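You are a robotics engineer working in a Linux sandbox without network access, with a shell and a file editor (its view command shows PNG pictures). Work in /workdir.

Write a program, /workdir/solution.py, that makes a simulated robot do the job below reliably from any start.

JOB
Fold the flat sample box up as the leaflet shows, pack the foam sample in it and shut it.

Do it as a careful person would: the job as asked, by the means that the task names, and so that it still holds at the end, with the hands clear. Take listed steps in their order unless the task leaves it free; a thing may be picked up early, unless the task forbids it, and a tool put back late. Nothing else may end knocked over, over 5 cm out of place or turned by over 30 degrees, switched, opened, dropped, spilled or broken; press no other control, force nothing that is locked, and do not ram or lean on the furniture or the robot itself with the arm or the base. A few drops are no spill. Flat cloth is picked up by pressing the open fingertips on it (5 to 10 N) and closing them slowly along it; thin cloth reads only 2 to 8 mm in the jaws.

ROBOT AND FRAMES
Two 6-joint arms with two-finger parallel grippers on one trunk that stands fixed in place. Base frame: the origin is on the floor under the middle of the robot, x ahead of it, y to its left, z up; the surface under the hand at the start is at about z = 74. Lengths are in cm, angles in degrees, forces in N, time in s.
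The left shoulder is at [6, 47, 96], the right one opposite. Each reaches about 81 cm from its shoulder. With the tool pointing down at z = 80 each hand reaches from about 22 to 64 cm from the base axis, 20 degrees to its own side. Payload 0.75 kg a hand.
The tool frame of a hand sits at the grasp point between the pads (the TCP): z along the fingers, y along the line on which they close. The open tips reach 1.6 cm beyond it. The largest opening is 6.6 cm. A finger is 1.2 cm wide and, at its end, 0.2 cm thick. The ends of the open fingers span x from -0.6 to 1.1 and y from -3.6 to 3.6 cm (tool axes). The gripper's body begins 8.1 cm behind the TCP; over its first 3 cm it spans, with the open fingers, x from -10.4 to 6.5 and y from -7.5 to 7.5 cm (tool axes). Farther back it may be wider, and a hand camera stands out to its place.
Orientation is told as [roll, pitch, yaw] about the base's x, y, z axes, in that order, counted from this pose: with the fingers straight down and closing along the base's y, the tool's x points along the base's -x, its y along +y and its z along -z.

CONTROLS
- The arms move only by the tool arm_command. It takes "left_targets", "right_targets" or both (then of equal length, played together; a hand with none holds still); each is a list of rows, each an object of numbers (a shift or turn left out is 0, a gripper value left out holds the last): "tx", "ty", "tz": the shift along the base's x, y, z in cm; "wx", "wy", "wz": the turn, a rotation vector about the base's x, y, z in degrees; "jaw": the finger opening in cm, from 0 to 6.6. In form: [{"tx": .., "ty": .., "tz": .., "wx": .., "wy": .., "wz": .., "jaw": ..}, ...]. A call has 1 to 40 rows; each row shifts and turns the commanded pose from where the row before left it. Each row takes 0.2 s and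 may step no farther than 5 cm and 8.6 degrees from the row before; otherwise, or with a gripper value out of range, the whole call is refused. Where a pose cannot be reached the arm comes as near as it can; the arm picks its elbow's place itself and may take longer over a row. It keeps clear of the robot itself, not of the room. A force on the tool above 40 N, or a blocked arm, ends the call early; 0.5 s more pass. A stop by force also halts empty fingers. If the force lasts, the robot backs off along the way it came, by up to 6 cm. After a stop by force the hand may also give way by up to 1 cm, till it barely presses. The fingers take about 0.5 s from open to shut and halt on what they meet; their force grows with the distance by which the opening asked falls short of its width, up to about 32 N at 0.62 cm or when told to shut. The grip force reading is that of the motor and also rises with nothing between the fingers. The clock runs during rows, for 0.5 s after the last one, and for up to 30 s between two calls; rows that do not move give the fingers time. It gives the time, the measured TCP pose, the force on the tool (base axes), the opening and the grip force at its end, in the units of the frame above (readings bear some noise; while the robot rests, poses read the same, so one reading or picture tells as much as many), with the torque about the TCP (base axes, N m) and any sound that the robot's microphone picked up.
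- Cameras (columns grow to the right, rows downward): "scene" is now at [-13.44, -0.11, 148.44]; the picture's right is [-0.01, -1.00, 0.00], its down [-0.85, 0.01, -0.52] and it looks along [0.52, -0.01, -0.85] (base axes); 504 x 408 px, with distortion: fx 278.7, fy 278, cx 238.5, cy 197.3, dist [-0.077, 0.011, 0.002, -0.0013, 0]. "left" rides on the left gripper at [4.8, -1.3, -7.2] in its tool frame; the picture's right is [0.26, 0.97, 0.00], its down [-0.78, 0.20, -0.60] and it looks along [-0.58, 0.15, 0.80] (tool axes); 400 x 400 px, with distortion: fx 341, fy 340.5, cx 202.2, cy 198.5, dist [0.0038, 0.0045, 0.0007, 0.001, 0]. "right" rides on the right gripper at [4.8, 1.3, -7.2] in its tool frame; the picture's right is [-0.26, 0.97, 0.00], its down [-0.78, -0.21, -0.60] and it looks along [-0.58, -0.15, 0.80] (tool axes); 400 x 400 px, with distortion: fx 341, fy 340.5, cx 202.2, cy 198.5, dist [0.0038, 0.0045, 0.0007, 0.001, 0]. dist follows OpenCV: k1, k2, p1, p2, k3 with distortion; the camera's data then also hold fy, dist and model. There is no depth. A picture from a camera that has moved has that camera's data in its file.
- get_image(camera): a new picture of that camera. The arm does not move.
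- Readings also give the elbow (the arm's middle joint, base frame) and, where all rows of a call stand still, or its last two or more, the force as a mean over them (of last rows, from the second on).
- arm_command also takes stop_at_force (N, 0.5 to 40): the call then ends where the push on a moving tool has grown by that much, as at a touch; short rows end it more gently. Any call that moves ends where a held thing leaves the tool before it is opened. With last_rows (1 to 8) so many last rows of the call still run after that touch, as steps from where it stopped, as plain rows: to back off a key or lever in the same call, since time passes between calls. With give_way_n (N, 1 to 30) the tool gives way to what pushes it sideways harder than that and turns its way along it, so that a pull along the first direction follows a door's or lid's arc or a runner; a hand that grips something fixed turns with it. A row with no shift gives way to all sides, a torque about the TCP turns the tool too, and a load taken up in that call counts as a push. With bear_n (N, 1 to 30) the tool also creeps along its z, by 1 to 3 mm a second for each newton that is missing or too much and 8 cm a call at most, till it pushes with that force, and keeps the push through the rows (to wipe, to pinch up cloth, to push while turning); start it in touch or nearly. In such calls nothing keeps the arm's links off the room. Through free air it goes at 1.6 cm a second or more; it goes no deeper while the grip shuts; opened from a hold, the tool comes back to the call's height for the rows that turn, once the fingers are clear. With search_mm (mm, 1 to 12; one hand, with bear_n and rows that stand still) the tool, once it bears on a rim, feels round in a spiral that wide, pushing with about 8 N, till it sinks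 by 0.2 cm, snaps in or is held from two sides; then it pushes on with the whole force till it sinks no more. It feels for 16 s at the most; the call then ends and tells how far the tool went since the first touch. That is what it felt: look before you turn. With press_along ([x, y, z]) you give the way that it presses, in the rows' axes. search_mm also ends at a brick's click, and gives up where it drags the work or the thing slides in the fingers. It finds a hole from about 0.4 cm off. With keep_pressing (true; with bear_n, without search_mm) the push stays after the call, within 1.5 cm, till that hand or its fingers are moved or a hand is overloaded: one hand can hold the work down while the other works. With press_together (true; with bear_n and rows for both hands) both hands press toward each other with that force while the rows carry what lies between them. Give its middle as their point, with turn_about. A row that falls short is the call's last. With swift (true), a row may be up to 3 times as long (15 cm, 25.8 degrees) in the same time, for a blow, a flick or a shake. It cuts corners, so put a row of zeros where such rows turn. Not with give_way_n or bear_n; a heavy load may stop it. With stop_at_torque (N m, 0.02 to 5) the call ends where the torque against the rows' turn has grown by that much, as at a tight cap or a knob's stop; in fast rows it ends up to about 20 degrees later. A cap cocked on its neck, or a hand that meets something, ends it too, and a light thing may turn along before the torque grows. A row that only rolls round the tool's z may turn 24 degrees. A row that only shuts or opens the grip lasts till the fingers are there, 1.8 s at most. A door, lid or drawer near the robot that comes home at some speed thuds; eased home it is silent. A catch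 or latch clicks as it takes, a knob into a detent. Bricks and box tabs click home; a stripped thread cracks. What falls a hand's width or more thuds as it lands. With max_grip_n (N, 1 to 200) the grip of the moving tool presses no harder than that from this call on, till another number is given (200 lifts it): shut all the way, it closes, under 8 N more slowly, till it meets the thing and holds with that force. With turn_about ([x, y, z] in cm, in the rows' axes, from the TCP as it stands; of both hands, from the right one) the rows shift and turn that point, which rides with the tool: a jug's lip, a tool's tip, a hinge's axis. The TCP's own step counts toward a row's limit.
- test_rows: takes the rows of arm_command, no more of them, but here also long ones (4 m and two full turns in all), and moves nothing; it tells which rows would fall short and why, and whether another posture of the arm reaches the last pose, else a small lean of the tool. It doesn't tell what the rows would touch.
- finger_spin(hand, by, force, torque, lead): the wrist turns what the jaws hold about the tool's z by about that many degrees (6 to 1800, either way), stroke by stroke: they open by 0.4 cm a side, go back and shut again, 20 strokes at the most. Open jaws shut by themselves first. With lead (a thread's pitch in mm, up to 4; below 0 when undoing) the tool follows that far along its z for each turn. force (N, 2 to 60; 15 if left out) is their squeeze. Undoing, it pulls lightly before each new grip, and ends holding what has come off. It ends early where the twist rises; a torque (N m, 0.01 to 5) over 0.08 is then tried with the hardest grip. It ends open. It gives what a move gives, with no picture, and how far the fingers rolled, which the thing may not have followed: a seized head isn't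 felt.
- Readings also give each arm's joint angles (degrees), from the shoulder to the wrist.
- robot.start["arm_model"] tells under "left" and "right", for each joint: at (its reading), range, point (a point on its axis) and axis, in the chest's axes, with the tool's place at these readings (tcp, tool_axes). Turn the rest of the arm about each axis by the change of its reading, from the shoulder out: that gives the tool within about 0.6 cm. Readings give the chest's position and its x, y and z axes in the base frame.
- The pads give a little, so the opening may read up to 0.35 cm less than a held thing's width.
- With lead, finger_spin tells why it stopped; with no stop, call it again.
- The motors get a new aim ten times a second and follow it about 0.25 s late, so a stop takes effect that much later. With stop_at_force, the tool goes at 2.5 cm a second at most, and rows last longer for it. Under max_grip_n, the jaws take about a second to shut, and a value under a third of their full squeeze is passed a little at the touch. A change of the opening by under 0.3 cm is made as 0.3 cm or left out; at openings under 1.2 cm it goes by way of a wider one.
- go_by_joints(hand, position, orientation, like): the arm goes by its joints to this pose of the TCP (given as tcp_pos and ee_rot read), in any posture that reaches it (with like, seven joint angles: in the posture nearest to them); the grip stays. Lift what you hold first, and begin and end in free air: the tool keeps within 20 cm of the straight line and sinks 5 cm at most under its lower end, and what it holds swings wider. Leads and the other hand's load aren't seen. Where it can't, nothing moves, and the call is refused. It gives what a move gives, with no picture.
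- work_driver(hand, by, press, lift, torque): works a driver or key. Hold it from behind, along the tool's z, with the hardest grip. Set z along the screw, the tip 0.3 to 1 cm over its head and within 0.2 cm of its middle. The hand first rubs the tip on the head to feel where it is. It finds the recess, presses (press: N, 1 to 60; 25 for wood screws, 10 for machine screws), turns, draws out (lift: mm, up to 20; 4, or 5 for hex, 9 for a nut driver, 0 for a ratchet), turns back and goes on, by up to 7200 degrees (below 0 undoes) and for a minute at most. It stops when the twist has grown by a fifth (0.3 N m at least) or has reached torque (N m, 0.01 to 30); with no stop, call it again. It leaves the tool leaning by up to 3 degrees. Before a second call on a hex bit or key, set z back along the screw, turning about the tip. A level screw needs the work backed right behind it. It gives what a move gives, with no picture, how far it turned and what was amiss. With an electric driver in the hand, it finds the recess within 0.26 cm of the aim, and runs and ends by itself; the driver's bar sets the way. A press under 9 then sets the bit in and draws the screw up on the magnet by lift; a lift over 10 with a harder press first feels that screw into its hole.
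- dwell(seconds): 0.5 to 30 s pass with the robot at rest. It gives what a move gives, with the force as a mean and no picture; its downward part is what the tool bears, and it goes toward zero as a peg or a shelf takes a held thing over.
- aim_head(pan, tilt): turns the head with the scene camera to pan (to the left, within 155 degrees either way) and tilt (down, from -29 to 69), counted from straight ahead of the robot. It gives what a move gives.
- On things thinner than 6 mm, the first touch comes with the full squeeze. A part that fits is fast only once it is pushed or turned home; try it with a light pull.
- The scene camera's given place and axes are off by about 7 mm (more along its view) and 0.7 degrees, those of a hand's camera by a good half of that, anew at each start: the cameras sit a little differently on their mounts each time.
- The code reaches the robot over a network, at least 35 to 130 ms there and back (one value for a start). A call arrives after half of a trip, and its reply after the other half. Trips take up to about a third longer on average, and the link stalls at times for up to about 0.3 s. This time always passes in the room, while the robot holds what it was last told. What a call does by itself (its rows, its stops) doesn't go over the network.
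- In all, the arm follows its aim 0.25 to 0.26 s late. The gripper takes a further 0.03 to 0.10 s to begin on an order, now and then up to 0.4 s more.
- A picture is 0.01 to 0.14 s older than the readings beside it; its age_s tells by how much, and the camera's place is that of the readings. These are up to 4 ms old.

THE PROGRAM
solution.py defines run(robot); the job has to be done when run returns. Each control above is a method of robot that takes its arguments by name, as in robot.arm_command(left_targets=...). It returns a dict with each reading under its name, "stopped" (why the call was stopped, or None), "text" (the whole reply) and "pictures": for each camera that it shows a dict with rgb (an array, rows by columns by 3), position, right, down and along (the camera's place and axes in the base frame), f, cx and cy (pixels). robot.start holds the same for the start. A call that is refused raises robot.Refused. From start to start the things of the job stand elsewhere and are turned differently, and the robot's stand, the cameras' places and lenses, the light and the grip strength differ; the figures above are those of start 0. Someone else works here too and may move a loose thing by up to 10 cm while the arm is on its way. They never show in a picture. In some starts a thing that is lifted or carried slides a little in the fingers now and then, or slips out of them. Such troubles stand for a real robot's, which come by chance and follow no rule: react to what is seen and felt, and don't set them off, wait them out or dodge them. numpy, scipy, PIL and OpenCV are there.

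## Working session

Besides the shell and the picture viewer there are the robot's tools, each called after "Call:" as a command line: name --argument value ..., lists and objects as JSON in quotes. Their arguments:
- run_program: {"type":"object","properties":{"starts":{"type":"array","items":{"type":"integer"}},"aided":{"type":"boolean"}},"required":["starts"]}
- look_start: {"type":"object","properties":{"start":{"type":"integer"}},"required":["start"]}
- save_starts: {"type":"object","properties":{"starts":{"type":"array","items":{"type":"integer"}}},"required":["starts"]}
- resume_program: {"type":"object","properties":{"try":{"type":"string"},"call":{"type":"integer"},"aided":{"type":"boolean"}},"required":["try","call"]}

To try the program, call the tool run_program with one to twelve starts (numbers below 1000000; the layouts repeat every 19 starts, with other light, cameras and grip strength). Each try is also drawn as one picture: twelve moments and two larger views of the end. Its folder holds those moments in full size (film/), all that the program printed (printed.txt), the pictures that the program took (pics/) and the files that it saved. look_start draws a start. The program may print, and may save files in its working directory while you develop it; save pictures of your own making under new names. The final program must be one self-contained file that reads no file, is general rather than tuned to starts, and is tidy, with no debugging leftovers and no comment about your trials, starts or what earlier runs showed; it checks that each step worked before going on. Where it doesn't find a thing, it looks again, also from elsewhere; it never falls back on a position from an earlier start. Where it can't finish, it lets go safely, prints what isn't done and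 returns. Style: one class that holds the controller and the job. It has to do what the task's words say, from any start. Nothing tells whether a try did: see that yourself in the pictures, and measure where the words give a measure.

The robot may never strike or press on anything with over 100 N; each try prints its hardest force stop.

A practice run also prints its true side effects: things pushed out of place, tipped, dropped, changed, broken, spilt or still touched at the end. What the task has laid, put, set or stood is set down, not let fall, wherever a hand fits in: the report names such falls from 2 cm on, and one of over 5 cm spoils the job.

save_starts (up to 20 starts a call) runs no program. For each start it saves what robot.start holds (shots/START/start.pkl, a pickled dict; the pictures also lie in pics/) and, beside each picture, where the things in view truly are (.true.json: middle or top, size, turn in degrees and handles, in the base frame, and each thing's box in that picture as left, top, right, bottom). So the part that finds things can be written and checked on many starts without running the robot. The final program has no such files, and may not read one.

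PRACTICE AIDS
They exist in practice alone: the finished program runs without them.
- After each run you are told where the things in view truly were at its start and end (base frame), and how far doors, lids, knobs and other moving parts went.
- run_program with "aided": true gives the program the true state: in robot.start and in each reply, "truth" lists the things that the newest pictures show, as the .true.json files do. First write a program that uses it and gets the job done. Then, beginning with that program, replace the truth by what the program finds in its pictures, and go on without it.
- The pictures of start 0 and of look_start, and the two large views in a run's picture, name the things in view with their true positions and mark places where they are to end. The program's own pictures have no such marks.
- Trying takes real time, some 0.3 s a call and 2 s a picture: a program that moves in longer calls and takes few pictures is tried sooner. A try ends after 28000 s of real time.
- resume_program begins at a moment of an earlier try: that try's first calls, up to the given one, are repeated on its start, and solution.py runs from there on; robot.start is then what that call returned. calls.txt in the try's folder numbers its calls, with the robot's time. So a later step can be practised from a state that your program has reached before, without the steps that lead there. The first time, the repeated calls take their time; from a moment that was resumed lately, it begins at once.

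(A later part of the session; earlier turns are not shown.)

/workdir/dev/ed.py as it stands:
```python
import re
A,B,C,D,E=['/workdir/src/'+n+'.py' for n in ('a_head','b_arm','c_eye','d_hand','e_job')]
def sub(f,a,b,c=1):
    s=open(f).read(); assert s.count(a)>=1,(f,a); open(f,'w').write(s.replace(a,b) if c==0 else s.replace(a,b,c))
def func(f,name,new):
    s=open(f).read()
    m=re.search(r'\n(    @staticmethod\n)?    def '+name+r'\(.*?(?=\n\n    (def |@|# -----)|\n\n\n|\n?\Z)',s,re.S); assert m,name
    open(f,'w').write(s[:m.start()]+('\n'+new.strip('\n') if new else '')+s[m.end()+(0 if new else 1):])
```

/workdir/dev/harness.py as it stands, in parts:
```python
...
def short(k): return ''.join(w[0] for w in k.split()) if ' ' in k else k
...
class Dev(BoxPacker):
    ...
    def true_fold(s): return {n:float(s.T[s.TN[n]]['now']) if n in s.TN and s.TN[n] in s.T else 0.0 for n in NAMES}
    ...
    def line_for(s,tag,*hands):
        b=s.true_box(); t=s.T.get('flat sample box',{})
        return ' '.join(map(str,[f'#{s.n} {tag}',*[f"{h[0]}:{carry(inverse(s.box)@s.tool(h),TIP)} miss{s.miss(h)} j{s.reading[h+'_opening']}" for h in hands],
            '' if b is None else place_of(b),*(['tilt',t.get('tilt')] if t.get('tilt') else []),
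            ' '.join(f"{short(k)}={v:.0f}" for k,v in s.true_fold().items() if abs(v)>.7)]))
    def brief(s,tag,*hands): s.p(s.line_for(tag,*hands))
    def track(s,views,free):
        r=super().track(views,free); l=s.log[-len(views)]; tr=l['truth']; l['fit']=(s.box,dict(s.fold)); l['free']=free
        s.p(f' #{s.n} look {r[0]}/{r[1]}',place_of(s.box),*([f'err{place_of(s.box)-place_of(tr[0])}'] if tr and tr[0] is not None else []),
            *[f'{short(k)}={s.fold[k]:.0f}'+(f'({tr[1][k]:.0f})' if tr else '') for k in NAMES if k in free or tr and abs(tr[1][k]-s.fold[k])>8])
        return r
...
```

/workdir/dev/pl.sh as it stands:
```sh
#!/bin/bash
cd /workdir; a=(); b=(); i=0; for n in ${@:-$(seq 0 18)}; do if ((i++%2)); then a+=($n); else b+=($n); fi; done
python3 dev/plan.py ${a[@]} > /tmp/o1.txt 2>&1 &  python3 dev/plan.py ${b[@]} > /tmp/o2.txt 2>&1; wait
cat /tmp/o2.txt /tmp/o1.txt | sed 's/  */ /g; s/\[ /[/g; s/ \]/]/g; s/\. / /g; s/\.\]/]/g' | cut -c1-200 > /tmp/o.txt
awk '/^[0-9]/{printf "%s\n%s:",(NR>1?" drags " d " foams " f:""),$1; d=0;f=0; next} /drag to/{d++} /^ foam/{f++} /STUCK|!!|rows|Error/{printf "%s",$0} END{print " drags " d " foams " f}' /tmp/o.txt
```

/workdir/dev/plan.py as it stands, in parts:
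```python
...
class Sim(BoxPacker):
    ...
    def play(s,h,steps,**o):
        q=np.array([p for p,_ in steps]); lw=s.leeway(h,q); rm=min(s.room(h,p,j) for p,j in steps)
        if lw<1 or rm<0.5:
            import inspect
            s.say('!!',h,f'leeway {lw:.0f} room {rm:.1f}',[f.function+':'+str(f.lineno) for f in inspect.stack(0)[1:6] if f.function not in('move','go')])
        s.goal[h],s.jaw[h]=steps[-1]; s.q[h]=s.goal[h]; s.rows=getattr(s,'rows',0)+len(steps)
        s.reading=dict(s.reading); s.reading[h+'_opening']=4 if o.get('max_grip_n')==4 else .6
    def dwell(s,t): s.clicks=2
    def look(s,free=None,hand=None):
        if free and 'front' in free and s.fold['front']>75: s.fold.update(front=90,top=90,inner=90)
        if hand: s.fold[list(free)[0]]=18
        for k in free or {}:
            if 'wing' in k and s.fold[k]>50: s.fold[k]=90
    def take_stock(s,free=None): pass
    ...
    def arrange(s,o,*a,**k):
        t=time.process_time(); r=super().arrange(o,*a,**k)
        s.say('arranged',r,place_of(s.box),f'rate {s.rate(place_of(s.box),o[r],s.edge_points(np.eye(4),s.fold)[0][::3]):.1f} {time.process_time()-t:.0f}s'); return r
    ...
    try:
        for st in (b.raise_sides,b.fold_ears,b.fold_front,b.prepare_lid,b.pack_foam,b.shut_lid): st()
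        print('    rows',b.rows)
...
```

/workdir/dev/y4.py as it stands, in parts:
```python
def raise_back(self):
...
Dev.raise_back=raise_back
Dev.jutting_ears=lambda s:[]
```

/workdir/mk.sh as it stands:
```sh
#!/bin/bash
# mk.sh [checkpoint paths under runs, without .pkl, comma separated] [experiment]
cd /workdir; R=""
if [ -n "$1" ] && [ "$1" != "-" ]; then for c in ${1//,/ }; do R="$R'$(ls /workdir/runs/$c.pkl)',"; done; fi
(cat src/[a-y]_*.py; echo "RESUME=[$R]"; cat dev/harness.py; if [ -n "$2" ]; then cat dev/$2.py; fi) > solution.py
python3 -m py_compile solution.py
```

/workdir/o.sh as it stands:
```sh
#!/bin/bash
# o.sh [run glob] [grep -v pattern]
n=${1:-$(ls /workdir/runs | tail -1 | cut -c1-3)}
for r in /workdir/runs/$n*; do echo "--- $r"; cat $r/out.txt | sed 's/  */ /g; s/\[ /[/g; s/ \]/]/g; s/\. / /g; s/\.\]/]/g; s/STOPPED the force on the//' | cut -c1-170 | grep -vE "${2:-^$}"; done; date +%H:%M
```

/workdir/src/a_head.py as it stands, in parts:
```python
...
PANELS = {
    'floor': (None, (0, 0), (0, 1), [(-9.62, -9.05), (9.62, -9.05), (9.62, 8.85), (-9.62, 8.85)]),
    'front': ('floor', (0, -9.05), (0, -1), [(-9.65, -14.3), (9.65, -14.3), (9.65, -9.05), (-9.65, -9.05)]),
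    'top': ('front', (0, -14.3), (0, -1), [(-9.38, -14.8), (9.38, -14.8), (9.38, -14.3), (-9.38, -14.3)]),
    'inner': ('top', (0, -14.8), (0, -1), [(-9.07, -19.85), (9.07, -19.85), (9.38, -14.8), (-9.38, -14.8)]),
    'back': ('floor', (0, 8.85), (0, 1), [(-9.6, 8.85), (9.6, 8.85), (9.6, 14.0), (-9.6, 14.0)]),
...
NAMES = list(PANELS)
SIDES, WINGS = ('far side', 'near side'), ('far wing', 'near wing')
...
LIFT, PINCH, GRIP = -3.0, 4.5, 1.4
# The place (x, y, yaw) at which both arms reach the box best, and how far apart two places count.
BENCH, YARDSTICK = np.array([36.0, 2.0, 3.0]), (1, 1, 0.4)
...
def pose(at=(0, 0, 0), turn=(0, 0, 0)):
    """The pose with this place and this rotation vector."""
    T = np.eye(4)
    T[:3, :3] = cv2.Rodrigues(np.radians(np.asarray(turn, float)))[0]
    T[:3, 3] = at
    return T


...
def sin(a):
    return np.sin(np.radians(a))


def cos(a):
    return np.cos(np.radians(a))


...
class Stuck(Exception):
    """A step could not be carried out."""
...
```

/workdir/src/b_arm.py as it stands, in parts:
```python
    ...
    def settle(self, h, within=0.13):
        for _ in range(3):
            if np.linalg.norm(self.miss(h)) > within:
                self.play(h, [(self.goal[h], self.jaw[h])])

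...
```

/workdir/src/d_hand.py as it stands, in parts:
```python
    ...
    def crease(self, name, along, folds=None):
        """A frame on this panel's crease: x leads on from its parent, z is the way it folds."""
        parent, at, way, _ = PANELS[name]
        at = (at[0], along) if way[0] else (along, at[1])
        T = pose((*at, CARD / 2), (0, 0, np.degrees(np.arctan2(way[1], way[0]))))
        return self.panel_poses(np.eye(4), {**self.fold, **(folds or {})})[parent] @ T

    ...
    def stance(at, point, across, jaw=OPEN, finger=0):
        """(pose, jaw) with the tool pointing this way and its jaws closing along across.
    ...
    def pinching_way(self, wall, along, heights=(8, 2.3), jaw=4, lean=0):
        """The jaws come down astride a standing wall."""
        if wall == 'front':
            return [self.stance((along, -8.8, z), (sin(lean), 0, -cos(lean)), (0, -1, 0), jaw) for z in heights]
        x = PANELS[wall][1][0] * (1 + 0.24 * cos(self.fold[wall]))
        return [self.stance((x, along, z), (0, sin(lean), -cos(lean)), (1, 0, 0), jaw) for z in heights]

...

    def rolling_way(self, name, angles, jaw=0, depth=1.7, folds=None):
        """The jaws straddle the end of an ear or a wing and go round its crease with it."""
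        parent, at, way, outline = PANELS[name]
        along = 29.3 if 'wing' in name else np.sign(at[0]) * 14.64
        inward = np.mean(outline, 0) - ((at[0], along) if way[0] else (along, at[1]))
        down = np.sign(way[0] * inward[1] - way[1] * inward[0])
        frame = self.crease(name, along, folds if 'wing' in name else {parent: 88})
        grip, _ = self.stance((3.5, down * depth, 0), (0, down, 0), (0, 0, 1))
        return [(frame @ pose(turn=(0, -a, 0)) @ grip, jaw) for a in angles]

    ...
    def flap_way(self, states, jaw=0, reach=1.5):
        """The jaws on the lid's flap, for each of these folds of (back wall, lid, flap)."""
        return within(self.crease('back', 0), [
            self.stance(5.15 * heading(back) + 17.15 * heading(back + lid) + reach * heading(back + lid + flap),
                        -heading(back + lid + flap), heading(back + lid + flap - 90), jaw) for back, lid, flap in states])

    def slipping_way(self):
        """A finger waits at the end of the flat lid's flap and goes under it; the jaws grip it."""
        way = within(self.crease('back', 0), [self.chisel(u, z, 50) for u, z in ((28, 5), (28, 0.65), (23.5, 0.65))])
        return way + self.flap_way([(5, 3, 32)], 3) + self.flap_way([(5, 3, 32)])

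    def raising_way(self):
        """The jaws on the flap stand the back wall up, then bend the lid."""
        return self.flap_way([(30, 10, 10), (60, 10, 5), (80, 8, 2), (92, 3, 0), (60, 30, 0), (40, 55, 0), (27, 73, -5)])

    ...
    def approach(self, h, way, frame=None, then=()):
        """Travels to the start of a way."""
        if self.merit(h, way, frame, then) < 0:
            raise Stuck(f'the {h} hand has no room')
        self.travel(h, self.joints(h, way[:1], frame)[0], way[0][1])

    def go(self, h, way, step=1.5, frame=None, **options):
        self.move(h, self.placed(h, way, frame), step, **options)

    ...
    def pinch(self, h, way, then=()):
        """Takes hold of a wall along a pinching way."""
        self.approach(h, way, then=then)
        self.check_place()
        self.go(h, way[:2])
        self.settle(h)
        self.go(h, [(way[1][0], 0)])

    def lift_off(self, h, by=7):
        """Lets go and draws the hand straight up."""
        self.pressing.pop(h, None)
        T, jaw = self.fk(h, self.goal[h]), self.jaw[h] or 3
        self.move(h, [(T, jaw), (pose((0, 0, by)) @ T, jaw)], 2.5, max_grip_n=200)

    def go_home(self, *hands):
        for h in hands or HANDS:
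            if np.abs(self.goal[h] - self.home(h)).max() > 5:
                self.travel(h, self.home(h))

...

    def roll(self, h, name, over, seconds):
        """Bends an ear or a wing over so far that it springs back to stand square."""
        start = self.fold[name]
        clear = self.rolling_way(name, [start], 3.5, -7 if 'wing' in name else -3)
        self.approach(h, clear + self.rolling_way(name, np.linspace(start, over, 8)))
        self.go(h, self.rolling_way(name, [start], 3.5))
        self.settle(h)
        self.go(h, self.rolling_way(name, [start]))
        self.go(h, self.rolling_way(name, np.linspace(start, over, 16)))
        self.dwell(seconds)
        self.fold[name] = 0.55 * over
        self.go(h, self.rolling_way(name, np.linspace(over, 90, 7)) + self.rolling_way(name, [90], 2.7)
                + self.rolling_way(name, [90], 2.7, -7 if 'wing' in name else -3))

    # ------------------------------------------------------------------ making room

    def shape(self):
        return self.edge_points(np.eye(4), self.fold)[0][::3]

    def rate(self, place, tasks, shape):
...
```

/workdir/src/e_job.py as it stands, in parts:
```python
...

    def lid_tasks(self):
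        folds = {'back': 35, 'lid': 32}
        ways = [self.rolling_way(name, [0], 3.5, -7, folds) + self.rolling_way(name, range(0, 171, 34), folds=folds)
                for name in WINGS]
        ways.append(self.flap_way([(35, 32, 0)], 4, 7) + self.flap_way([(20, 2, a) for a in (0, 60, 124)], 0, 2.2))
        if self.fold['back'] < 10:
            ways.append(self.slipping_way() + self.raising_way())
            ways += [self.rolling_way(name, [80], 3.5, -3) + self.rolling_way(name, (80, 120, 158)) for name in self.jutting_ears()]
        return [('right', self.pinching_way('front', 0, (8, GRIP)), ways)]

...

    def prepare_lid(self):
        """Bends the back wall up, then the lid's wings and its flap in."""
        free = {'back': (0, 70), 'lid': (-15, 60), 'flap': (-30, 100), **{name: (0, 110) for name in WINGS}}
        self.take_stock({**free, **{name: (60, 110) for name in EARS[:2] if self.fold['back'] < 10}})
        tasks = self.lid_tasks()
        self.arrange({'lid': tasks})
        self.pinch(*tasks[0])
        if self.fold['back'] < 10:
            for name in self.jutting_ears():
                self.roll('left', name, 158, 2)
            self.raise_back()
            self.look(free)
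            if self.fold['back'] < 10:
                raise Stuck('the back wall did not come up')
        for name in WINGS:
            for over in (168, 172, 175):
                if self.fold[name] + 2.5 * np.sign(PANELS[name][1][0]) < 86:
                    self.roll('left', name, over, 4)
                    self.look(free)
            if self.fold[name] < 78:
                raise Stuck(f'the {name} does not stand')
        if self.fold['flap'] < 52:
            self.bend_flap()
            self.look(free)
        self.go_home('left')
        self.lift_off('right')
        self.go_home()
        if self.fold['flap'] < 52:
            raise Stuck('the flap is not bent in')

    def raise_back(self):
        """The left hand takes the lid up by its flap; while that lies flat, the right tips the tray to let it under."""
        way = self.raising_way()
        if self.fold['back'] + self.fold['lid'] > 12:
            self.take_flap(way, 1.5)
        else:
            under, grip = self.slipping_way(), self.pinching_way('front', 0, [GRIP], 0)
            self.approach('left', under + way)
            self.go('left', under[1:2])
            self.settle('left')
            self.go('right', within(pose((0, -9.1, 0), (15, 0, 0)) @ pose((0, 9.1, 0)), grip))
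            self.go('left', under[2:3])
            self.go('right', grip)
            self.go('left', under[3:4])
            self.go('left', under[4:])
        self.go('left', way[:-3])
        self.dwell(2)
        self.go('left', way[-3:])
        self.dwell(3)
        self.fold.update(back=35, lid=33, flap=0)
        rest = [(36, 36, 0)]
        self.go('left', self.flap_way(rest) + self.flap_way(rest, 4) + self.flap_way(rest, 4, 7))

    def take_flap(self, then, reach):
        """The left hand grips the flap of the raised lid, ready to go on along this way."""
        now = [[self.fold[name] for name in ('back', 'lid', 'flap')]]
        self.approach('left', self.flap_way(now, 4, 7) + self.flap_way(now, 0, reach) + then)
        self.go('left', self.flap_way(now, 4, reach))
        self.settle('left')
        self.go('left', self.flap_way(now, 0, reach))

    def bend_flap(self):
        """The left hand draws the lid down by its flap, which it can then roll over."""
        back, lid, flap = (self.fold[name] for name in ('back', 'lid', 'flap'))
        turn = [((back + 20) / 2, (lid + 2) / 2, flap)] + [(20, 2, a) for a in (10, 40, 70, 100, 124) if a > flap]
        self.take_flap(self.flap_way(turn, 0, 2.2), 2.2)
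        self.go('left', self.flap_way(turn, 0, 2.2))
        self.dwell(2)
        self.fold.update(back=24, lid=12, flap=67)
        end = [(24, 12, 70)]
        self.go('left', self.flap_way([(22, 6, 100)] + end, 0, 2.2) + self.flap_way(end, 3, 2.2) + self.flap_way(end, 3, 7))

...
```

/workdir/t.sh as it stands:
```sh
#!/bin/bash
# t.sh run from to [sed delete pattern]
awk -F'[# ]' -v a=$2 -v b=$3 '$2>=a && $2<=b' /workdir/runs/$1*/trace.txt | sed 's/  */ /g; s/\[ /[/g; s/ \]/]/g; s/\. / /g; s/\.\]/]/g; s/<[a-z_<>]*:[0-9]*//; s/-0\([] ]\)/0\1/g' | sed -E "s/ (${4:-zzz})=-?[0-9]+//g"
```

```bash
cd /workdir && cat > /tmp/e.py <<'E'
exec(open('/workdir/dev/ed.py').read())
func(E,'jutting_ears','')
func(E,'lid_tasks','''
    def lid_tasks(self):
        ways = [self.rolling_way(name, [0], 3.5, -7, AIRY) + self.rolling_way(name, range(0, 171, 34), folds=AIRY)
                for name in WINGS]
        ways.append(self.flap_way([(35, 32, 0)], 4, 7) + self.flap_way([(20, 2, a) for a in (0, 60, 124)], 0, 2.2))
        if self.fold['back'] < 15:
            ways += [self.dressing_way(), self.slipping_way() + self.raising_way()]
        return [('right', self.pinching_way('front', 0, (8, GRIP)), ways)]
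''')
func(E,'prepare_lid','''
    def prepare_lid(self):
        """Bends the back wall up, then the lid's wings and its flap in."""
        free = {'back': (0, 70), 'lid': (-15, 60), 'flap': (-30, 100), **{name: (0, 110) for name in WINGS}}
        self.take_stock(free)
        tasks = self.lid_tasks()
        self.arrange({'lid': tasks})
        self.pinch(*tasks[0])
        rolls = dict.fromkeys(WINGS, 0)
        for _ in range(10):
            wings = [name for name in WINGS if self.fold[name] + 2.5 * np.sign(PANELS[name][1][0]) < 86 - 2 * rolls[name]]
            if not wings and self.fold['flap'] > 52:
                break
            if wings and (self.fold['back'] < 15 or self.fold['back'] + self.fold['lid'] < 35):
                self.raise_back()
            elif wings:
                self.roll('left', wings[0], 163 + 3 * min(rolls[wings[0]], 2), 4)
                rolls[wings[0]] += 1
            else:
                self.bend_flap()
            self.look(free)
        else:
            raise Stuck('the wings and the flap do not stay in')
        self.go_home('left')
        self.lift_off('right')
        self.go_home()
''')
sub(E,"""        way = self.raising_way()
        if self.fold['back'] + self.fold['lid'] > 12:""","""        way = self.raising_way()
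        if self.fold['back'] < 15:
            self.approach('left', self.dressing_way())
            self.go('left', self.dressing_way()[1:], 2)
        if self.fold['back'] + self.fold['lid'] > 14:""")
sub(E,"""        now = [[self.fold[name] for name in ('back', 'lid', 'flap')]]
""","""        back, lid, flap = (self.fold[name] for name in ('back', 'lid', 'flap'))
        now = [(back, lid, max(flap, 30 - back - lid))]
""")
sub(D,'''    def slipping_way(self):''','''    def dressing_way(self):
        """The fingertips push each back ear in, lest the back wall jam on one that stands out."""
        spots = [(6, 12.5, 9), (6, 12, 3), (6, 7.8, 3), (6, 12, 3), (-6, 12, 3), (-6, 7.8, 3), (-6, 12, 3), (-6, 12.5, 9)]
        return [self.stance(at, (0, -sin(10), -cos(10)), (0, 1, 0), 0) for at in spots]

    def slipping_way(self):''')
func(D,'rolling_way','''
    def rolling_way(self, name, angles, jaw=0, depth=1.5, folds=None):
        """The jaws straddle the end of an ear or a wing and go round its crease with it.

        On a wing they slant away from the crease, to keep the inner finger off the lid.
        """
        parent, at, way, outline = PANELS[name]
        along, slant = (29.3, 20) if name in WINGS else (np.sign(at[0]) * 14.44, 0)
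        inward = np.mean(outline, 0) - ((at[0], along) if way[0] else (along, at[1]))
        point = np.array([-sin(slant), np.sign(way[0] * inward[1] - way[1] * inward[0]) * cos(slant), 0])
        frame = self.crease(name, along, folds if name in WINGS else {parent: 88})
        grip, _ = self.stance((3.5 + slant / 40, 0, 0) + depth * point, point, (0, 0, 1))
        return [(frame @ pose(turn=(0, -a, 0)) @ grip, jaw) for a in angles]
''')
func(D,'roll','''
    def roll(self, h, name, over, seconds):
        """Bends an ear or a wing over so far that it springs back to stand square; a wing with the lid held high."""
        start, away = self.fold[name], -7 if name in WINGS else -3
        way = self.rolling_way(name, np.linspace(start, over, 16), folds=AIRY)
        self.approach(h, self.rolling_way(name, [start], 3.5, away) + way[::3])
        self.go(h, self.rolling_way(name, [start], 3.5))
        self.settle(h)
        self.go(h, self.rolling_way(name, [start]))
        if name in WINGS:
            lifts = [{k: self.fold[k] + f * (AIRY[k] - self.fold[k]) for k in AIRY} for f in (0.3, 0.6)]
            way = [self.rolling_way(name, [start], folds=folds)[0] for folds in lifts] + way
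            self.fold.update(AIRY)
        self.go(h, way)
        self.dwell(seconds)
        self.fold[name] = 0.55 * over
        self.go(h, self.rolling_way(name, np.linspace(over, 90, 7)) + self.rolling_way(name, [90], 2.7)
                + self.rolling_way(name, [90], 2.7, away))
''')
sub(A,"# The place (x, y, yaw) at which","""# How the back wall and the lid stand, once bent, while the wings are rolled in.
AIRY = {'back': 36, 'lid': 33}
# The place (x, y, yaw) at which""")
H='/workdir/dev/harness.py'
sub(H,"""' '.join(f"{short(k)}={v:.0f}" for k,v in s.true_fold().items() if abs(v)>.7)""","""' '.join(f"{short(k)}={v:.0f}" for k,v in s.true_fold().items() if abs(v)>.7 and s.TN.get(k) in s.fresh)""")
sub(H,"""(f'({tr[1][k]:.0f})' if tr else '') for k in NAMES if k in free or tr and abs(tr[1][k]-s.fold[k])>8]""","""(f'({tr[1][k]:.0f})' if tr and s.TN.get(k) in l['fresh'] else '') for k in NAMES if k in free or tr and s.TN.get(k) in l['fresh'] and abs(tr[1][k]-s.fold[k])>8]""")
P='/workdir/dev/plan.py'
sub(P,"s.reading[h+'_opening']=4 if o.get('max_grip_n')==4 else .6","s.reading[h+'_opening']=4 if o.get('max_grip_n')==4 or h in s.carrying else .6")
E
python3 /tmp/e.py && ./mk.sh 072_start4/ck_prepare_lid && (nohup dev/pl.sh > /tmp/pl.txt 2>&1 &)
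```

```text
(no output)
```

Call:
resume_program --try "072_start4" --call 259 --aided true

```text
start 4: the program ran to its end; ended at 826 s after 107 calls; force stops 1, the hardest at 40 N; side effects: none; picture: runs/075_start4/film.png
truly, at the start (base frame, cm): flat sample box middle [36.2, 4.1, 74.1], turned 10.0 degrees; foam sample middle [36.8, -24.4, 75.7], turned 47.0 degrees; flat sample box inside top [36.2, 4.3, 74.2], turned 10.0 degrees; flat sample box inner wall middle [39.2, -12.8, 74.1], turned to -0.0 degrees (shut 90.0, open 0.0); flat sample box left front ear middle [26.2, -9.5, 74.1], turned to -0.0 degrees (shut 90.0, open 0.0); flat sample box wall top middle [38.7, -10.0, 74.1], turned to -0.0 degrees (shut 90.0, open 0.0); flat sample box front wall middle [38.2, -7.3, 74.1], turned to -0.0 degrees (shut 90.0, open 0.0); flat sample box back wall middle [34.1, 15.5, 74.1], turned to -0.0 degrees (shut 90.0, open 0.0); flat sample box left back ear middle [22.2, 13.3, 74.1], turned to 0.0 degrees (shut 90.0, open 0.0); flat sample box lid middle [32.1, 26.5, 74.1], turned to 0.0 degrees (shut 90.0, open 0.0); flat sample box right back ear middle [46.1, 17.6, 74.1], turned to 0.0 degrees (shut 90.0, open 0.0); flat sample box left side middle [24.2, 2.0, 74.1], turned to 0.0 degrees (shut 90.0, open 0.0); flat sample box left lid wing middle [20.9, 24.9, 74.1], turned to 0.0 degrees (shut 90.0, open 0.0); flat sample box right side middle [48.2, 6.3, 74.1], turned to 0.0 degrees (shut 90.0, open 0.0); flat sample box right front ear middle [50.2, -5.2, 74.1], turned to -0.0 degrees (shut 90.0, open 0.0); flat sample box right lid wing middle [43.2, 28.9, 74.1], turned to 0.0 degrees (shut 90.0, open 0.0)
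truly, at the end (base frame, cm): flat sample box middle [40.0, -26.2, 74.1], turned 10.0 degrees; foam sample middle [39.7, -24.7, 75.9], turned 11.0 degrees; flat sample box inside top [40.0, -26.1, 74.2], turned 10.0 degrees; flat sample box wall top middle [41.5, -34.9, 79.3], turned to 93.4 degrees (shut 90.0, open 0.0); flat sample box front wall middle [41.5, -35.1, 76.7], turned to 89.5 degrees (shut 90.0, open 0.0); flat sample box inner wall middle [41.5, -34.6, 76.7], turned to 85.8 degrees (shut 90.0, open 0.0); flat sample box left side middle [30.6, -27.9, 76.7], turned to 89.6 degrees (shut 90.0, open 0.0); flat sample box left back ear middle [31.8, -18.7, 76.7], turned to 88.8 degrees (shut 90.0, open 0.0); flat sample box right side middle [49.5, -24.6, 76.7], turned to 89.6 degrees (shut 90.0, open 0.0); flat sample box left lid wing middle [27.7, -8.4, 82.8], turned to 91.1 degrees (shut 90.0, open 0.0); flat sample box right back ear middle [45.3, -16.4, 76.7], turned to 88.1 degrees (shut 90.0, open 0.0); flat sample box back wall middle [38.1, -14.9, 74.8], turned to 15.7 degrees (shut 90.0, open 0.0); flat sample box lid middle [36.6, -5.9, 80.9], turned to 23.0 degrees (shut 90.0, open 0.0); flat sample box right lid wing middle [45.8, -5.3, 82.8], turned to 90.4 degrees (shut 90.0, open 0.0); flat sample box lid flap middle [35.5, 0.1, 88.4], turned to 68.4 degrees (shut 90.0, open 0.0)
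truly, parts that move: flat sample box inner wall turns from 90 (shut) to 0 (open) degrees: -0 at the start, -0 to 89.3 on the way, 85.8 at the end; flat sample box left front ear turns from 90 (shut) to 0 (open) degrees: -0 at the start, -0 to -0 on the way, -0 at the end; flat sample box wall top turns from 90 (shut) to 0 (open) degrees: -0 at the start, -0 to 93.4 on the way, 93.4 at the end; flat sample box front wall turns from 90 (shut) to 0 (open) degrees: -0 at the start, -0 to 89.5 on the way, 89.5 at the end; flat sample box back wall turns from 90 (shut) to 0 (open) degrees: -0 at the start, -6.9 to 76.7 on the way, 15.7 at the end; flat sample box left back ear turns from 90 (shut) to 0 (open) degrees: 0 at the start, 0 to 92.9 on the way, 88.8 at the end; flat sample box lid turns from 90 (shut) to 0 (open) degrees: 0 at the start, -4.7 to 64.3 on the way, 23 at the end; flat sample box right back ear turns from 90 (shut) to 0 (open) degrees: 0 at the start, 0 to 93.1 on the way, 88.1 at the end
While shutting the lid: the box does not look as it should.
While shutting the lid: a move ended early: stopped in row 4 (left hand): the force on the tool passed its limit at 40 N (the readings are from after the stop); the commanded pose is now the measured one.
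```

```bash
cd /workdir && ./o.sh 075; ./t.sh 075 0 400 'fs|ns|ffe|nfe|front|top|inner' | grep -v "settle\|travel" | cut -c1-140; cat /tmp/pl.txt | cut -c1-250
```

```text
--- /workdir/runs/075_start4
== prepare_lid call 259 t=563 cpu=1
 #260 look 418/1 [35.3 0.5 4.9] back=5(0) lid=-5(-0) flap=-2(0) fw=-1(1) nw=-1(0)
 foam [34.9 -40.8 180] true [36 -40.8 1]
 arranged lid 1s
 #262 look 363/4 [35.4 0.5 5] err[-0.7 -0.2 -0.6]
 #282 look 338/21 [35 0.8 6] err[-0.7 -0.2 -0.6] back=32(29) lid=26(29) flap=3(2) fbe=78(88) fw=-1(1) nw=-1(0)
 #292 look 392/9 [34.9 0.9 6.6] err[-0.6 -0.1 -0.3] back=28(28) lid=29(29) flap=-3(-4) fw=88(91) nw=2(0)
 #304 look 367/17 [34.9 0.9 6.9] err[-0.6 -0.3 -0.6] back=32(29) lid=28(30) flap=-3(-4) fbe=78(88) fw=91(91) nw=95(92)
 #312 look 404/18 [35 1.2 6.8] err[-0.6 -0.1 -0.2] back=20(17) lid=17(20) flap=92(68) fbe=78(88) fw=89(91) nw=94(92)
== pack_foam call 315 t=718 cpu=11
 #316 look 516/6 [34.9 1.1 6.5] back=18(16) lid=18(20) flap=92(68) fbe=78(88)
 foam [34.9 -40.8 180] true [36 -40.8 1]
 arranged foam 0s
 carry foam [34.9 -40.8 180]
 #333 look 516/6 [34.9 1.1 6.5] flap=92(68) fbe=78(88)
 to [35.1 1.2 -172.5]
== shut_lid call 333 t=749 cpu=13
 #334 look 516/6 [34.9 1.1 6.5] back=17(16) lid=18(20) flap=92(68) fbe=78(88)
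 arranged shut 0s
 #336 look 503/8 [34.9 1.1 6.5] err[-0.7 -0.1 -0.4] flap=92(68) fbe=78(88)
 #345 look 90/68 [38.7 -3.2 40.1] err[0.9 10.3 31.8] back=91(27) lid=65(38) flap=92(68) fbe=78(88)
 #346 look 94/70 [39.2 -2.8 40.3] err[1.4 10.8 31.9] back=106(27) lid=58(38) flap=92(68) fbe=78(88)
 LET GO <run_path>.Stuck: the box does not look as it should
== shut_lid2 call 350 t=790 cpu=16
 #351 look 222/190 [36.2 -9.1 8.1] err[-1.6 4.5 0] back=19 lid=43(24) flap=92(68)
 #352 look 523/5 [36.9 -13.6 7.9] err[-0.9 -0.1 -0.2] back=17 lid=25(24) flap=92(68)
 arranged shut 0s
 #354 look 522/5 [36.9 -13.6 7.9] err[-0.9 -0.1 -0.3] flap=92(68) fbe=78(88)
 #362 STOPPED stopped in row 4 (left hand): the force on the tool passed its limit at 40 N (the readings are from after the stop); the commanded pose is now the mea
 LET GO <run_path>.Stuck: a move ended early: stopped in row 4 (left hand): the force on the tool passed its limit at 40 N (the readings are from after the stop); the com
== shut_lid3 call 366 t=826 cpu=19
end 366 825.9 cpu=19
#366 final [40 -26.1 9.9] top=93 inner=86 back=16 lid=23 flap=68 fs=90 fbe=88 fw=90 ns=90 nbe=89 nw=91
02:30
#263 pinch:1127 r:[0 -8.7 1.4] miss[0 -0.1 0] j3.95 [36 0.7 5.6] fbe=76
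#264 pinch:1129 r:[0 -8.9 1.5] miss[0 0.1 -0.1] j0.53 [35.9 0.7 5.6] fbe=76
#266 raise_back:1628 l:[-6 12.7 9.2] miss[0 -0.2 -0.2] j0.0 [35.9 0.6 6] fbe=88
#268 raise_back:1634 l:[0 34.9 3.5] miss[0 -0.2 -0.3] j6.61 [35.9 0.6 6] back=-1 fbe=88
#272 raise_back:1636 r:[0 -9.1 1.4] miss[0 -0.1 0] j0.53 [35.8 0.4 6.3] tilt 14 back=-7 lid=-5 fbe=88
#273 raise_back:1637 l:[0.3 30.3 3.6] miss[-0.3 -0.1 -0.4] j6.61 [36 0.2 6.3] tilt 14 back=-6 lid=-4 flap=1 fbe=88
#274 raise_back:1638 r:[0 -8.8 1.4] miss[0 0 0] j0.53 [36.1 0.8 5] back=4 lid=3 flap=1 fbe=88
#275 raise_back:1639 l:[0.7 32 4.7] miss[-0.7 0 -0.8] j3.0 [36.1 0.8 5] tilt 1 back=5 lid=5 flap=2 fbe=88
#276 raise_back:1640 l:[0.5 32.1 4.6] miss[-0.5 0 -0.7] j0.08 [35.9 0.9 5.4] back=4 lid=6 flap=28 fbe=88
#277 raise_back:1641 l:[0.2 6.9 24.1] miss[-0.2 0.1 -0.3] j0.08 [35.8 0.9 6] tilt 2 back=76 lid=22 flap=-4 fbe=89
#279 raise_back:1643 l:[-0.1 10.5 21.5] miss[0.2 -0.1 -0.6] j0.08 [35.7 1 6.9] back=35 lid=64 flap=-4 fbe=88
#281 raise_back:1647 l:[-0.1 20.3 26.2] miss[0.1 0.1 -0.2] j3.99 [35.7 1 6.6] back=29 lid=29 flap=2 fbe=88
#284 roll:1171 l:[12.6 20.8 14.5] miss[0.1 0 0] j3.5 [35.7 1 6.6] back=29 lid=29 flap=2 fbe=88
#287 roll:1173 l:[12.7 20.7 14.7] miss[0 0 -0.2] j0.08 [35.7 1 6.4] back=29 lid=29 flap=2 fbe=88
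#288 roll:1178 l:[6.5 16.8 17] miss[-0.4 -0.1 -0.4] j0.08 [35.7 1 6.4] back=39 lid=29 flap=-19 fbe=88 fw=154
#289 roll:1178 l:[6.1 17.5 16.6] miss[-0.2 -0.5 -0.2] j0.19 [35.6 1.1 7.2] back=36 lid=30 flap=-19 fbe=88 fw=155
#291 roll:1181 l:[9 14.6 25.4] miss[0.2 0.4 0.4] j2.7 [35.6 1 6.9] back=28 lid=29 flap=-4 fbe=88 fw=91
#295 roll:1171 l:[-13.7 21.5 13.9] miss[1 -0.4 0.2] j3.5 [35.6 1 6.9] back=28 lid=29 flap=-4 fw=91
#299 roll:1173 l:[-13.5 21.2 14.1] miss[0.8 -0.2 0] j0.08 [35.6 1.1 7] back=27 lid=29 flap=-4 fw=91
#300 roll:1178 l:[-6.6 16.8 16.6] miss[0.5 -0.2 0.1] j0.11 [35.1 1.2 9.6] tilt 1 back=27 lid=39 flap=-4 fw=91 nw=146
#301 roll:1178 l:[-6 17 16.6] miss[0.1 0 -0.2] j0.11 [35.1 1.2 9.3] tilt 1 back=31 lid=36 flap=-11 fw=91 nw=158
#303 roll:1181 l:[-9.2 14.9 26] miss[-0.1 0 -0.1] j2.7 [35.5 1.2 7.5] back=29 lid=30 flap=-4 fw=91 nw=92
#306 take_flap:1654 l:[-0.2 23.5 19.3] miss[0.2 -0.2 0] j3.99 [35.5 1.2 7.4] back=29 lid=30 flap=-4 fbe=88 fw=91 nw=92
#308 take_flap:1656 l:[0 23.3 19.2] miss[0 -0.1 0.1] j0.08 [35.5 1.2 7.4] back=29 lid=30 flap=-3 fbe=88 fw=91 nw=92
#309 bend_flap:1663 l:[-0.5 28.3 9.1] miss[0.6 -0.4 0.4] j0.08 [35.4 1.3 8.1] tilt 1 back=9 lid=11 flap=123 fbe=88 fw=91 nw=92
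#311 bend_flap:1667 l:[0.3 25.2 19.6] miss[-0.4 0.2 -0.6] j2.96 [35.6 1.2 6.9] tilt 1 back=17 lid=20 flap=68 fbe=88 fw=91 nw=92
#314 lift_off:1135 r:[-0.1 -9.5 8.3] miss[0.1 0.1 0.1] j3.04 [35.6 1.2 6.8] back=16 lid=20 flap=68 fbe=88 fw=91 nw=92
#320 reach:1321 r:[-5.1 -41.8 4.1] miss[0 0.1 0.1] j6.61 [35.6 1.2 6.8] back=16 lid=20 flap=68 fbe=88 fw=91 nw=92
#321 reach:1321 r:[-5 -41.7 0.5] miss[0 0 0.1] j6.61 [35.6 1.2 6.8] back=16 lid=20 flap=68 fbe=88 fw=91 nw=92
#322 reach:1321 r:[-4.7 -41.7 1.1] miss[-0.3 0 -0.5] j5.28 [35.6 1.2 6.8] back=16 lid=20 flap=68 fbe=88 fw=91 nw=92
#324 reach:1321 r:[-4.9 -41.6 8] miss[-0.1 -0.1 -0.4] j4.22 [35.6 1.2 6.8] back=16 lid=20 flap=68 fbe=88 fw=91 nw=92
#325 carry_foam:1344 r:[-0.1 0.3 7.7] miss[0.1 0 0] j4.22 [35.6 1.2 6.8] back=16 lid=20 flap=68 fbe=88 fw=91 nw=92
#326 reach:1321 r:[0.1 0.5 1.1] miss[-0.1 -0.2 -0.3] j4.22 [35.6 1.2 6.8] back=16 lid=20 flap=68 fbe=88 fw=91 nw=92
#330 reach:1321 r:[0.1 0.4 1] miss[-0.1 -0.1 -0.2] j6.61 [35.6 1.2 6.8] back=16 lid=20 flap=68 fbe=88 fw=91 nw=92
#331 reach:1321 r:[-0.2 0.3 8.4] miss[0.2 0.1 0.6] j6.61 [35.6 1.2 6.8] back=16 lid=20 flap=68 fbe=88 fw=91 nw=92
#337 hold:1116 r:[0 -8.3 6.9] miss[0 0 -0.3] j6.61 [35.6 1.2 6.8] back=16 lid=20 flap=68 fbe=88 fw=91 nw=92
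#340 hold:1119 r:[0.2 -8.1 5.7] miss[-0.1 -0.2 -0.1] j6.61 [35.6 1.2 6.8] back=16 lid=20 flap=68 fbe=88 fw=91 nw=92
#341 hold:1121 r:[0.2 -8.1 5.6] miss[-0.1 -0.2 0] j6.61 [35.6 1.2 6.8] back=16 lid=20 flap=68 fbe=88 fw=91 nw=92
#343 shut_lid:1701 l:[0 5.7 11.9] miss[0.1 -1 0.5] j2.96 [36.5 -4.5 8] back=48 lid=49 flap=68 fbe=88 fw=91 nw=92
#344 shut_lid:1702 l:[-0.2 2.7 9.2] miss[0.3 -0.7 0.5] j2.96 [37.8 -13.6 8.4] back=27 lid=38 flap=68 fbe=88 fw=91 nw=92
#347 let_go:1736 l:[2.7 11.6 15.2] miss[0.1 0 -0.1] j2.96 [37.8 -13.6 8.4] back=27 lid=32 flap=69 fbe=88 fw=91 nbe=88 nw=92
#349 let_go:1736 r:[-8 -4.6 9.8] miss[-0.1 -0.1 -0.1] j6.61 [37.8 -13.5 8.1] back=17 lid=24 flap=68 fbe=88 fw=91 nbe=88 nw=92
#355 hold:1116 r:[-0.1 -8.3 6.5] miss[0.1 0 0.1] j6.61 [37.8 -13.5 8.1] back=17 lid=24 flap=68 fbe=88 fw=91 nbe=88 nw=92
#358 hold:1119 r:[-0.1 -8.2 5.7] miss[0.1 -0.1 -0.1] j6.61 [37.8 -13.6 8.4] back=17 lid=24 flap=68 fbe=88 fw=91 nbe=88 nw=92
#359 hold:1121 r:[0 -8.1 5.6] miss[0 -0.2 0] j6.61 [37.8 -13.6 8.4] back=17 lid=24 flap=68 fbe=88 fw=91 nbe=88 nw=92
#361 shut_lid:1701 l:[0.1 5.5 12.8] miss[0 -0.7 -0.4] j2.96 [38.3 -14.6 8.4] tilt 1 back=62 lid=56 flap=68 fbe=93 fw=91 nbe=93 nw=91
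#362 shut_lid:1702 l:[0.1 3.7 12.8] miss[0.1 -1.8 -3] j2.96 [39.6 -23.8 9.6] back=41 lid=43 flap=68 fbe=89 fw=90 nbe=89 nw=91
#363 let_go:1736 l:[0.2 8 19.6] miss[-0.1 0 -1.1] j2.96 [40 -26.1 9.9] back=26 lid=31 flap=68 fbe=88 fw=90 nbe=89 nw=91
#365 let_go:1736 r:[0.4 -13.4 10.9] miss[-0.2 0.1 0] j6.61 [40 -26.1 9.9] back=16 lid=23 flap=68 fbe=88 fw=90 nbe=89 nw=91

0: !! right leeway 27 room 0.4 ['latch:1582', 'fold_front:1544', '<module>:48'] !! right leeway 27 room 0.2 ['latch:1587', 'fold_front:1544', '<module>:48'] !! right leeway 15 room -0.6 ['carry_foam:1344', 'carry_foam:38', 'pack_foam:1683'] rows 2968
2: !! right leeway 20 room 0.4 ['latch:1582', 'fold_front:1544', '<module>:48'] !! right leeway 20 room 0.2 ['latch:1587', 'fold_front:1544', '<module>:48'] rows 2772 drags 7 foams 2
4: !! right leeway 20 room 0.4 ['latch:1582', 'fold_front:1544', '<module>:48'] !! right leeway 20 room 0.2 ['latch:1587', 'fold_front:1544', '<module>:48'] rows 2539 drags 4 foams 2
6: !! right leeway 20 room 0.4 ['latch:1582', 'fold_front:1544', '<module>:48'] !! right leeway 20 room 0.2 ['latch:1587', 'fold_front:1544', '<module>:48'] rows 2605 drags 6 foams 2
8: !! right leeway 15 room 0.4 ['latch:1582', 'fold_front:1544', '<module>:48'] !! right leeway 15 room 0.2 ['latch:1587', 'fold_front:1544', '<module>:48'] !! left leeway 36 room -0.7 ['roll:1171', 'prepare_lid:1612', '<module>:48'] !! left leeway 4
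10: !! right leeway 20 room 0.4 ['latch:1582', 'fold_front:1544', '<module>:48'] !! right leeway 20 room 0.2 ['latch:1587', 'fold_front:1544', '<module>:48'] rows 2655 drags 5 foams 2
12: !! right leeway 21 room 0.4 ['latch:1582', 'fold_front:1544', '<module>:48'] !! right leeway 21 room 0.2 ['latch:1587', 'fold_front:1544', '<module>:48'] rows 2678 drags 5 foams 3
14: !! right leeway 19 room 0.4 ['latch:1582', 'fold_front:1544', '<module>:48'] !! right leeway 19 room 0.2 ['latch:1587', 'fold_front:1544', '<module>:48'] rows 2820 drags 8 foams 2
16: !! right leeway 15 room 0.4 ['latch:1582', 'fold_front:1544', '<module>:48'] !! right leeway 15 room 0.2 ['latch:1587', 'fold_front:1544', '<module>:48'] STUCK fold_front the left hand finds no free way ['<module>:48', 'fold_front:1545', 'go_home
18: !! right leeway 19 room 0.4 ['latch:1582', 'fold_front:1544', '<module>:48'] !! right leeway 19 room 0.2 ['latch:1587', 'fold_front:1544', '<module>:48'] rows 2743 drags 6 foams 2
1: !! right leeway 20 room 0.4 ['latch:1582', 'fold_front:1544', '<module>:48'] !! right leeway 20 room 0.2 ['latch:1587', 'fold_front:1544', '<module>:48'] rows 2642 drags 5 foams 2
3: STUCK raise_sides there is no room to work ['<module>:48', 'raise_sides:1428', 'crack_near_side:1442', 'arrange:40', 'arrange:1238'] drags 2 foams 1
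5: !! right leeway 19 room 0.4 ['latch:1582', 'fold_front:1544', '<module>:48'] !! right leeway 19 room 0.2 ['latch:1587', 'fold_front:1544', '<module>:48'] rows 2861 drags 8 foams 2
7: !! right leeway 20 room 0.4 ['latch:1582', 'fold_front:1544', '<module>:48'] !! right leeway 20 room 0.2 ['latch:1587', 'fold_front:1544', '<module>:48'] rows 2710 drags 6 foams 2
9: !! right leeway 19 room 0.4 ['latch:1582', 'fold_front:1544', '<module>:48'] !! right leeway 19 room 0.2 ['latch:1587', 'fold_front:1544', '<module>:48'] rows 2833 drags 8 foams 2
11: !! right leeway 20 room 0.4 ['latch:1582', 'fold_front:1544', '<module>:48'] !! right leeway 20 room 0.2 ['latch:1587', 'fold_front:1544', '<module>:48'] rows 2710 drags 6 foams 2
13: !! right leeway 20 room 0.4 ['latch:1582', 'fold_front:1544', '<module>:48'] !! right leeway 20 room 0.2 ['latch:1587', 'fold_front:1544', '<module>:48'] rows 2653 drags 5 foams 2
15: !! right leeway 19 room 0.4 ['latch:1582', 'fold_front:1544', '<module>:48'] !! right leeway 19 room 0.2 ['latch:1587', 'fold_front:1544', '<module>:48'] rows 2734 drags 6 foams 2
17: !! right leeway 20 room 0.4 ['latch:1582', 'fold_front:1544', '<module>:48'] !! right leeway 20 room 0.2 ['latch:1587', 'fold_front:1544', '<module>:48'] rows 2631 drags 5 foams 2
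```

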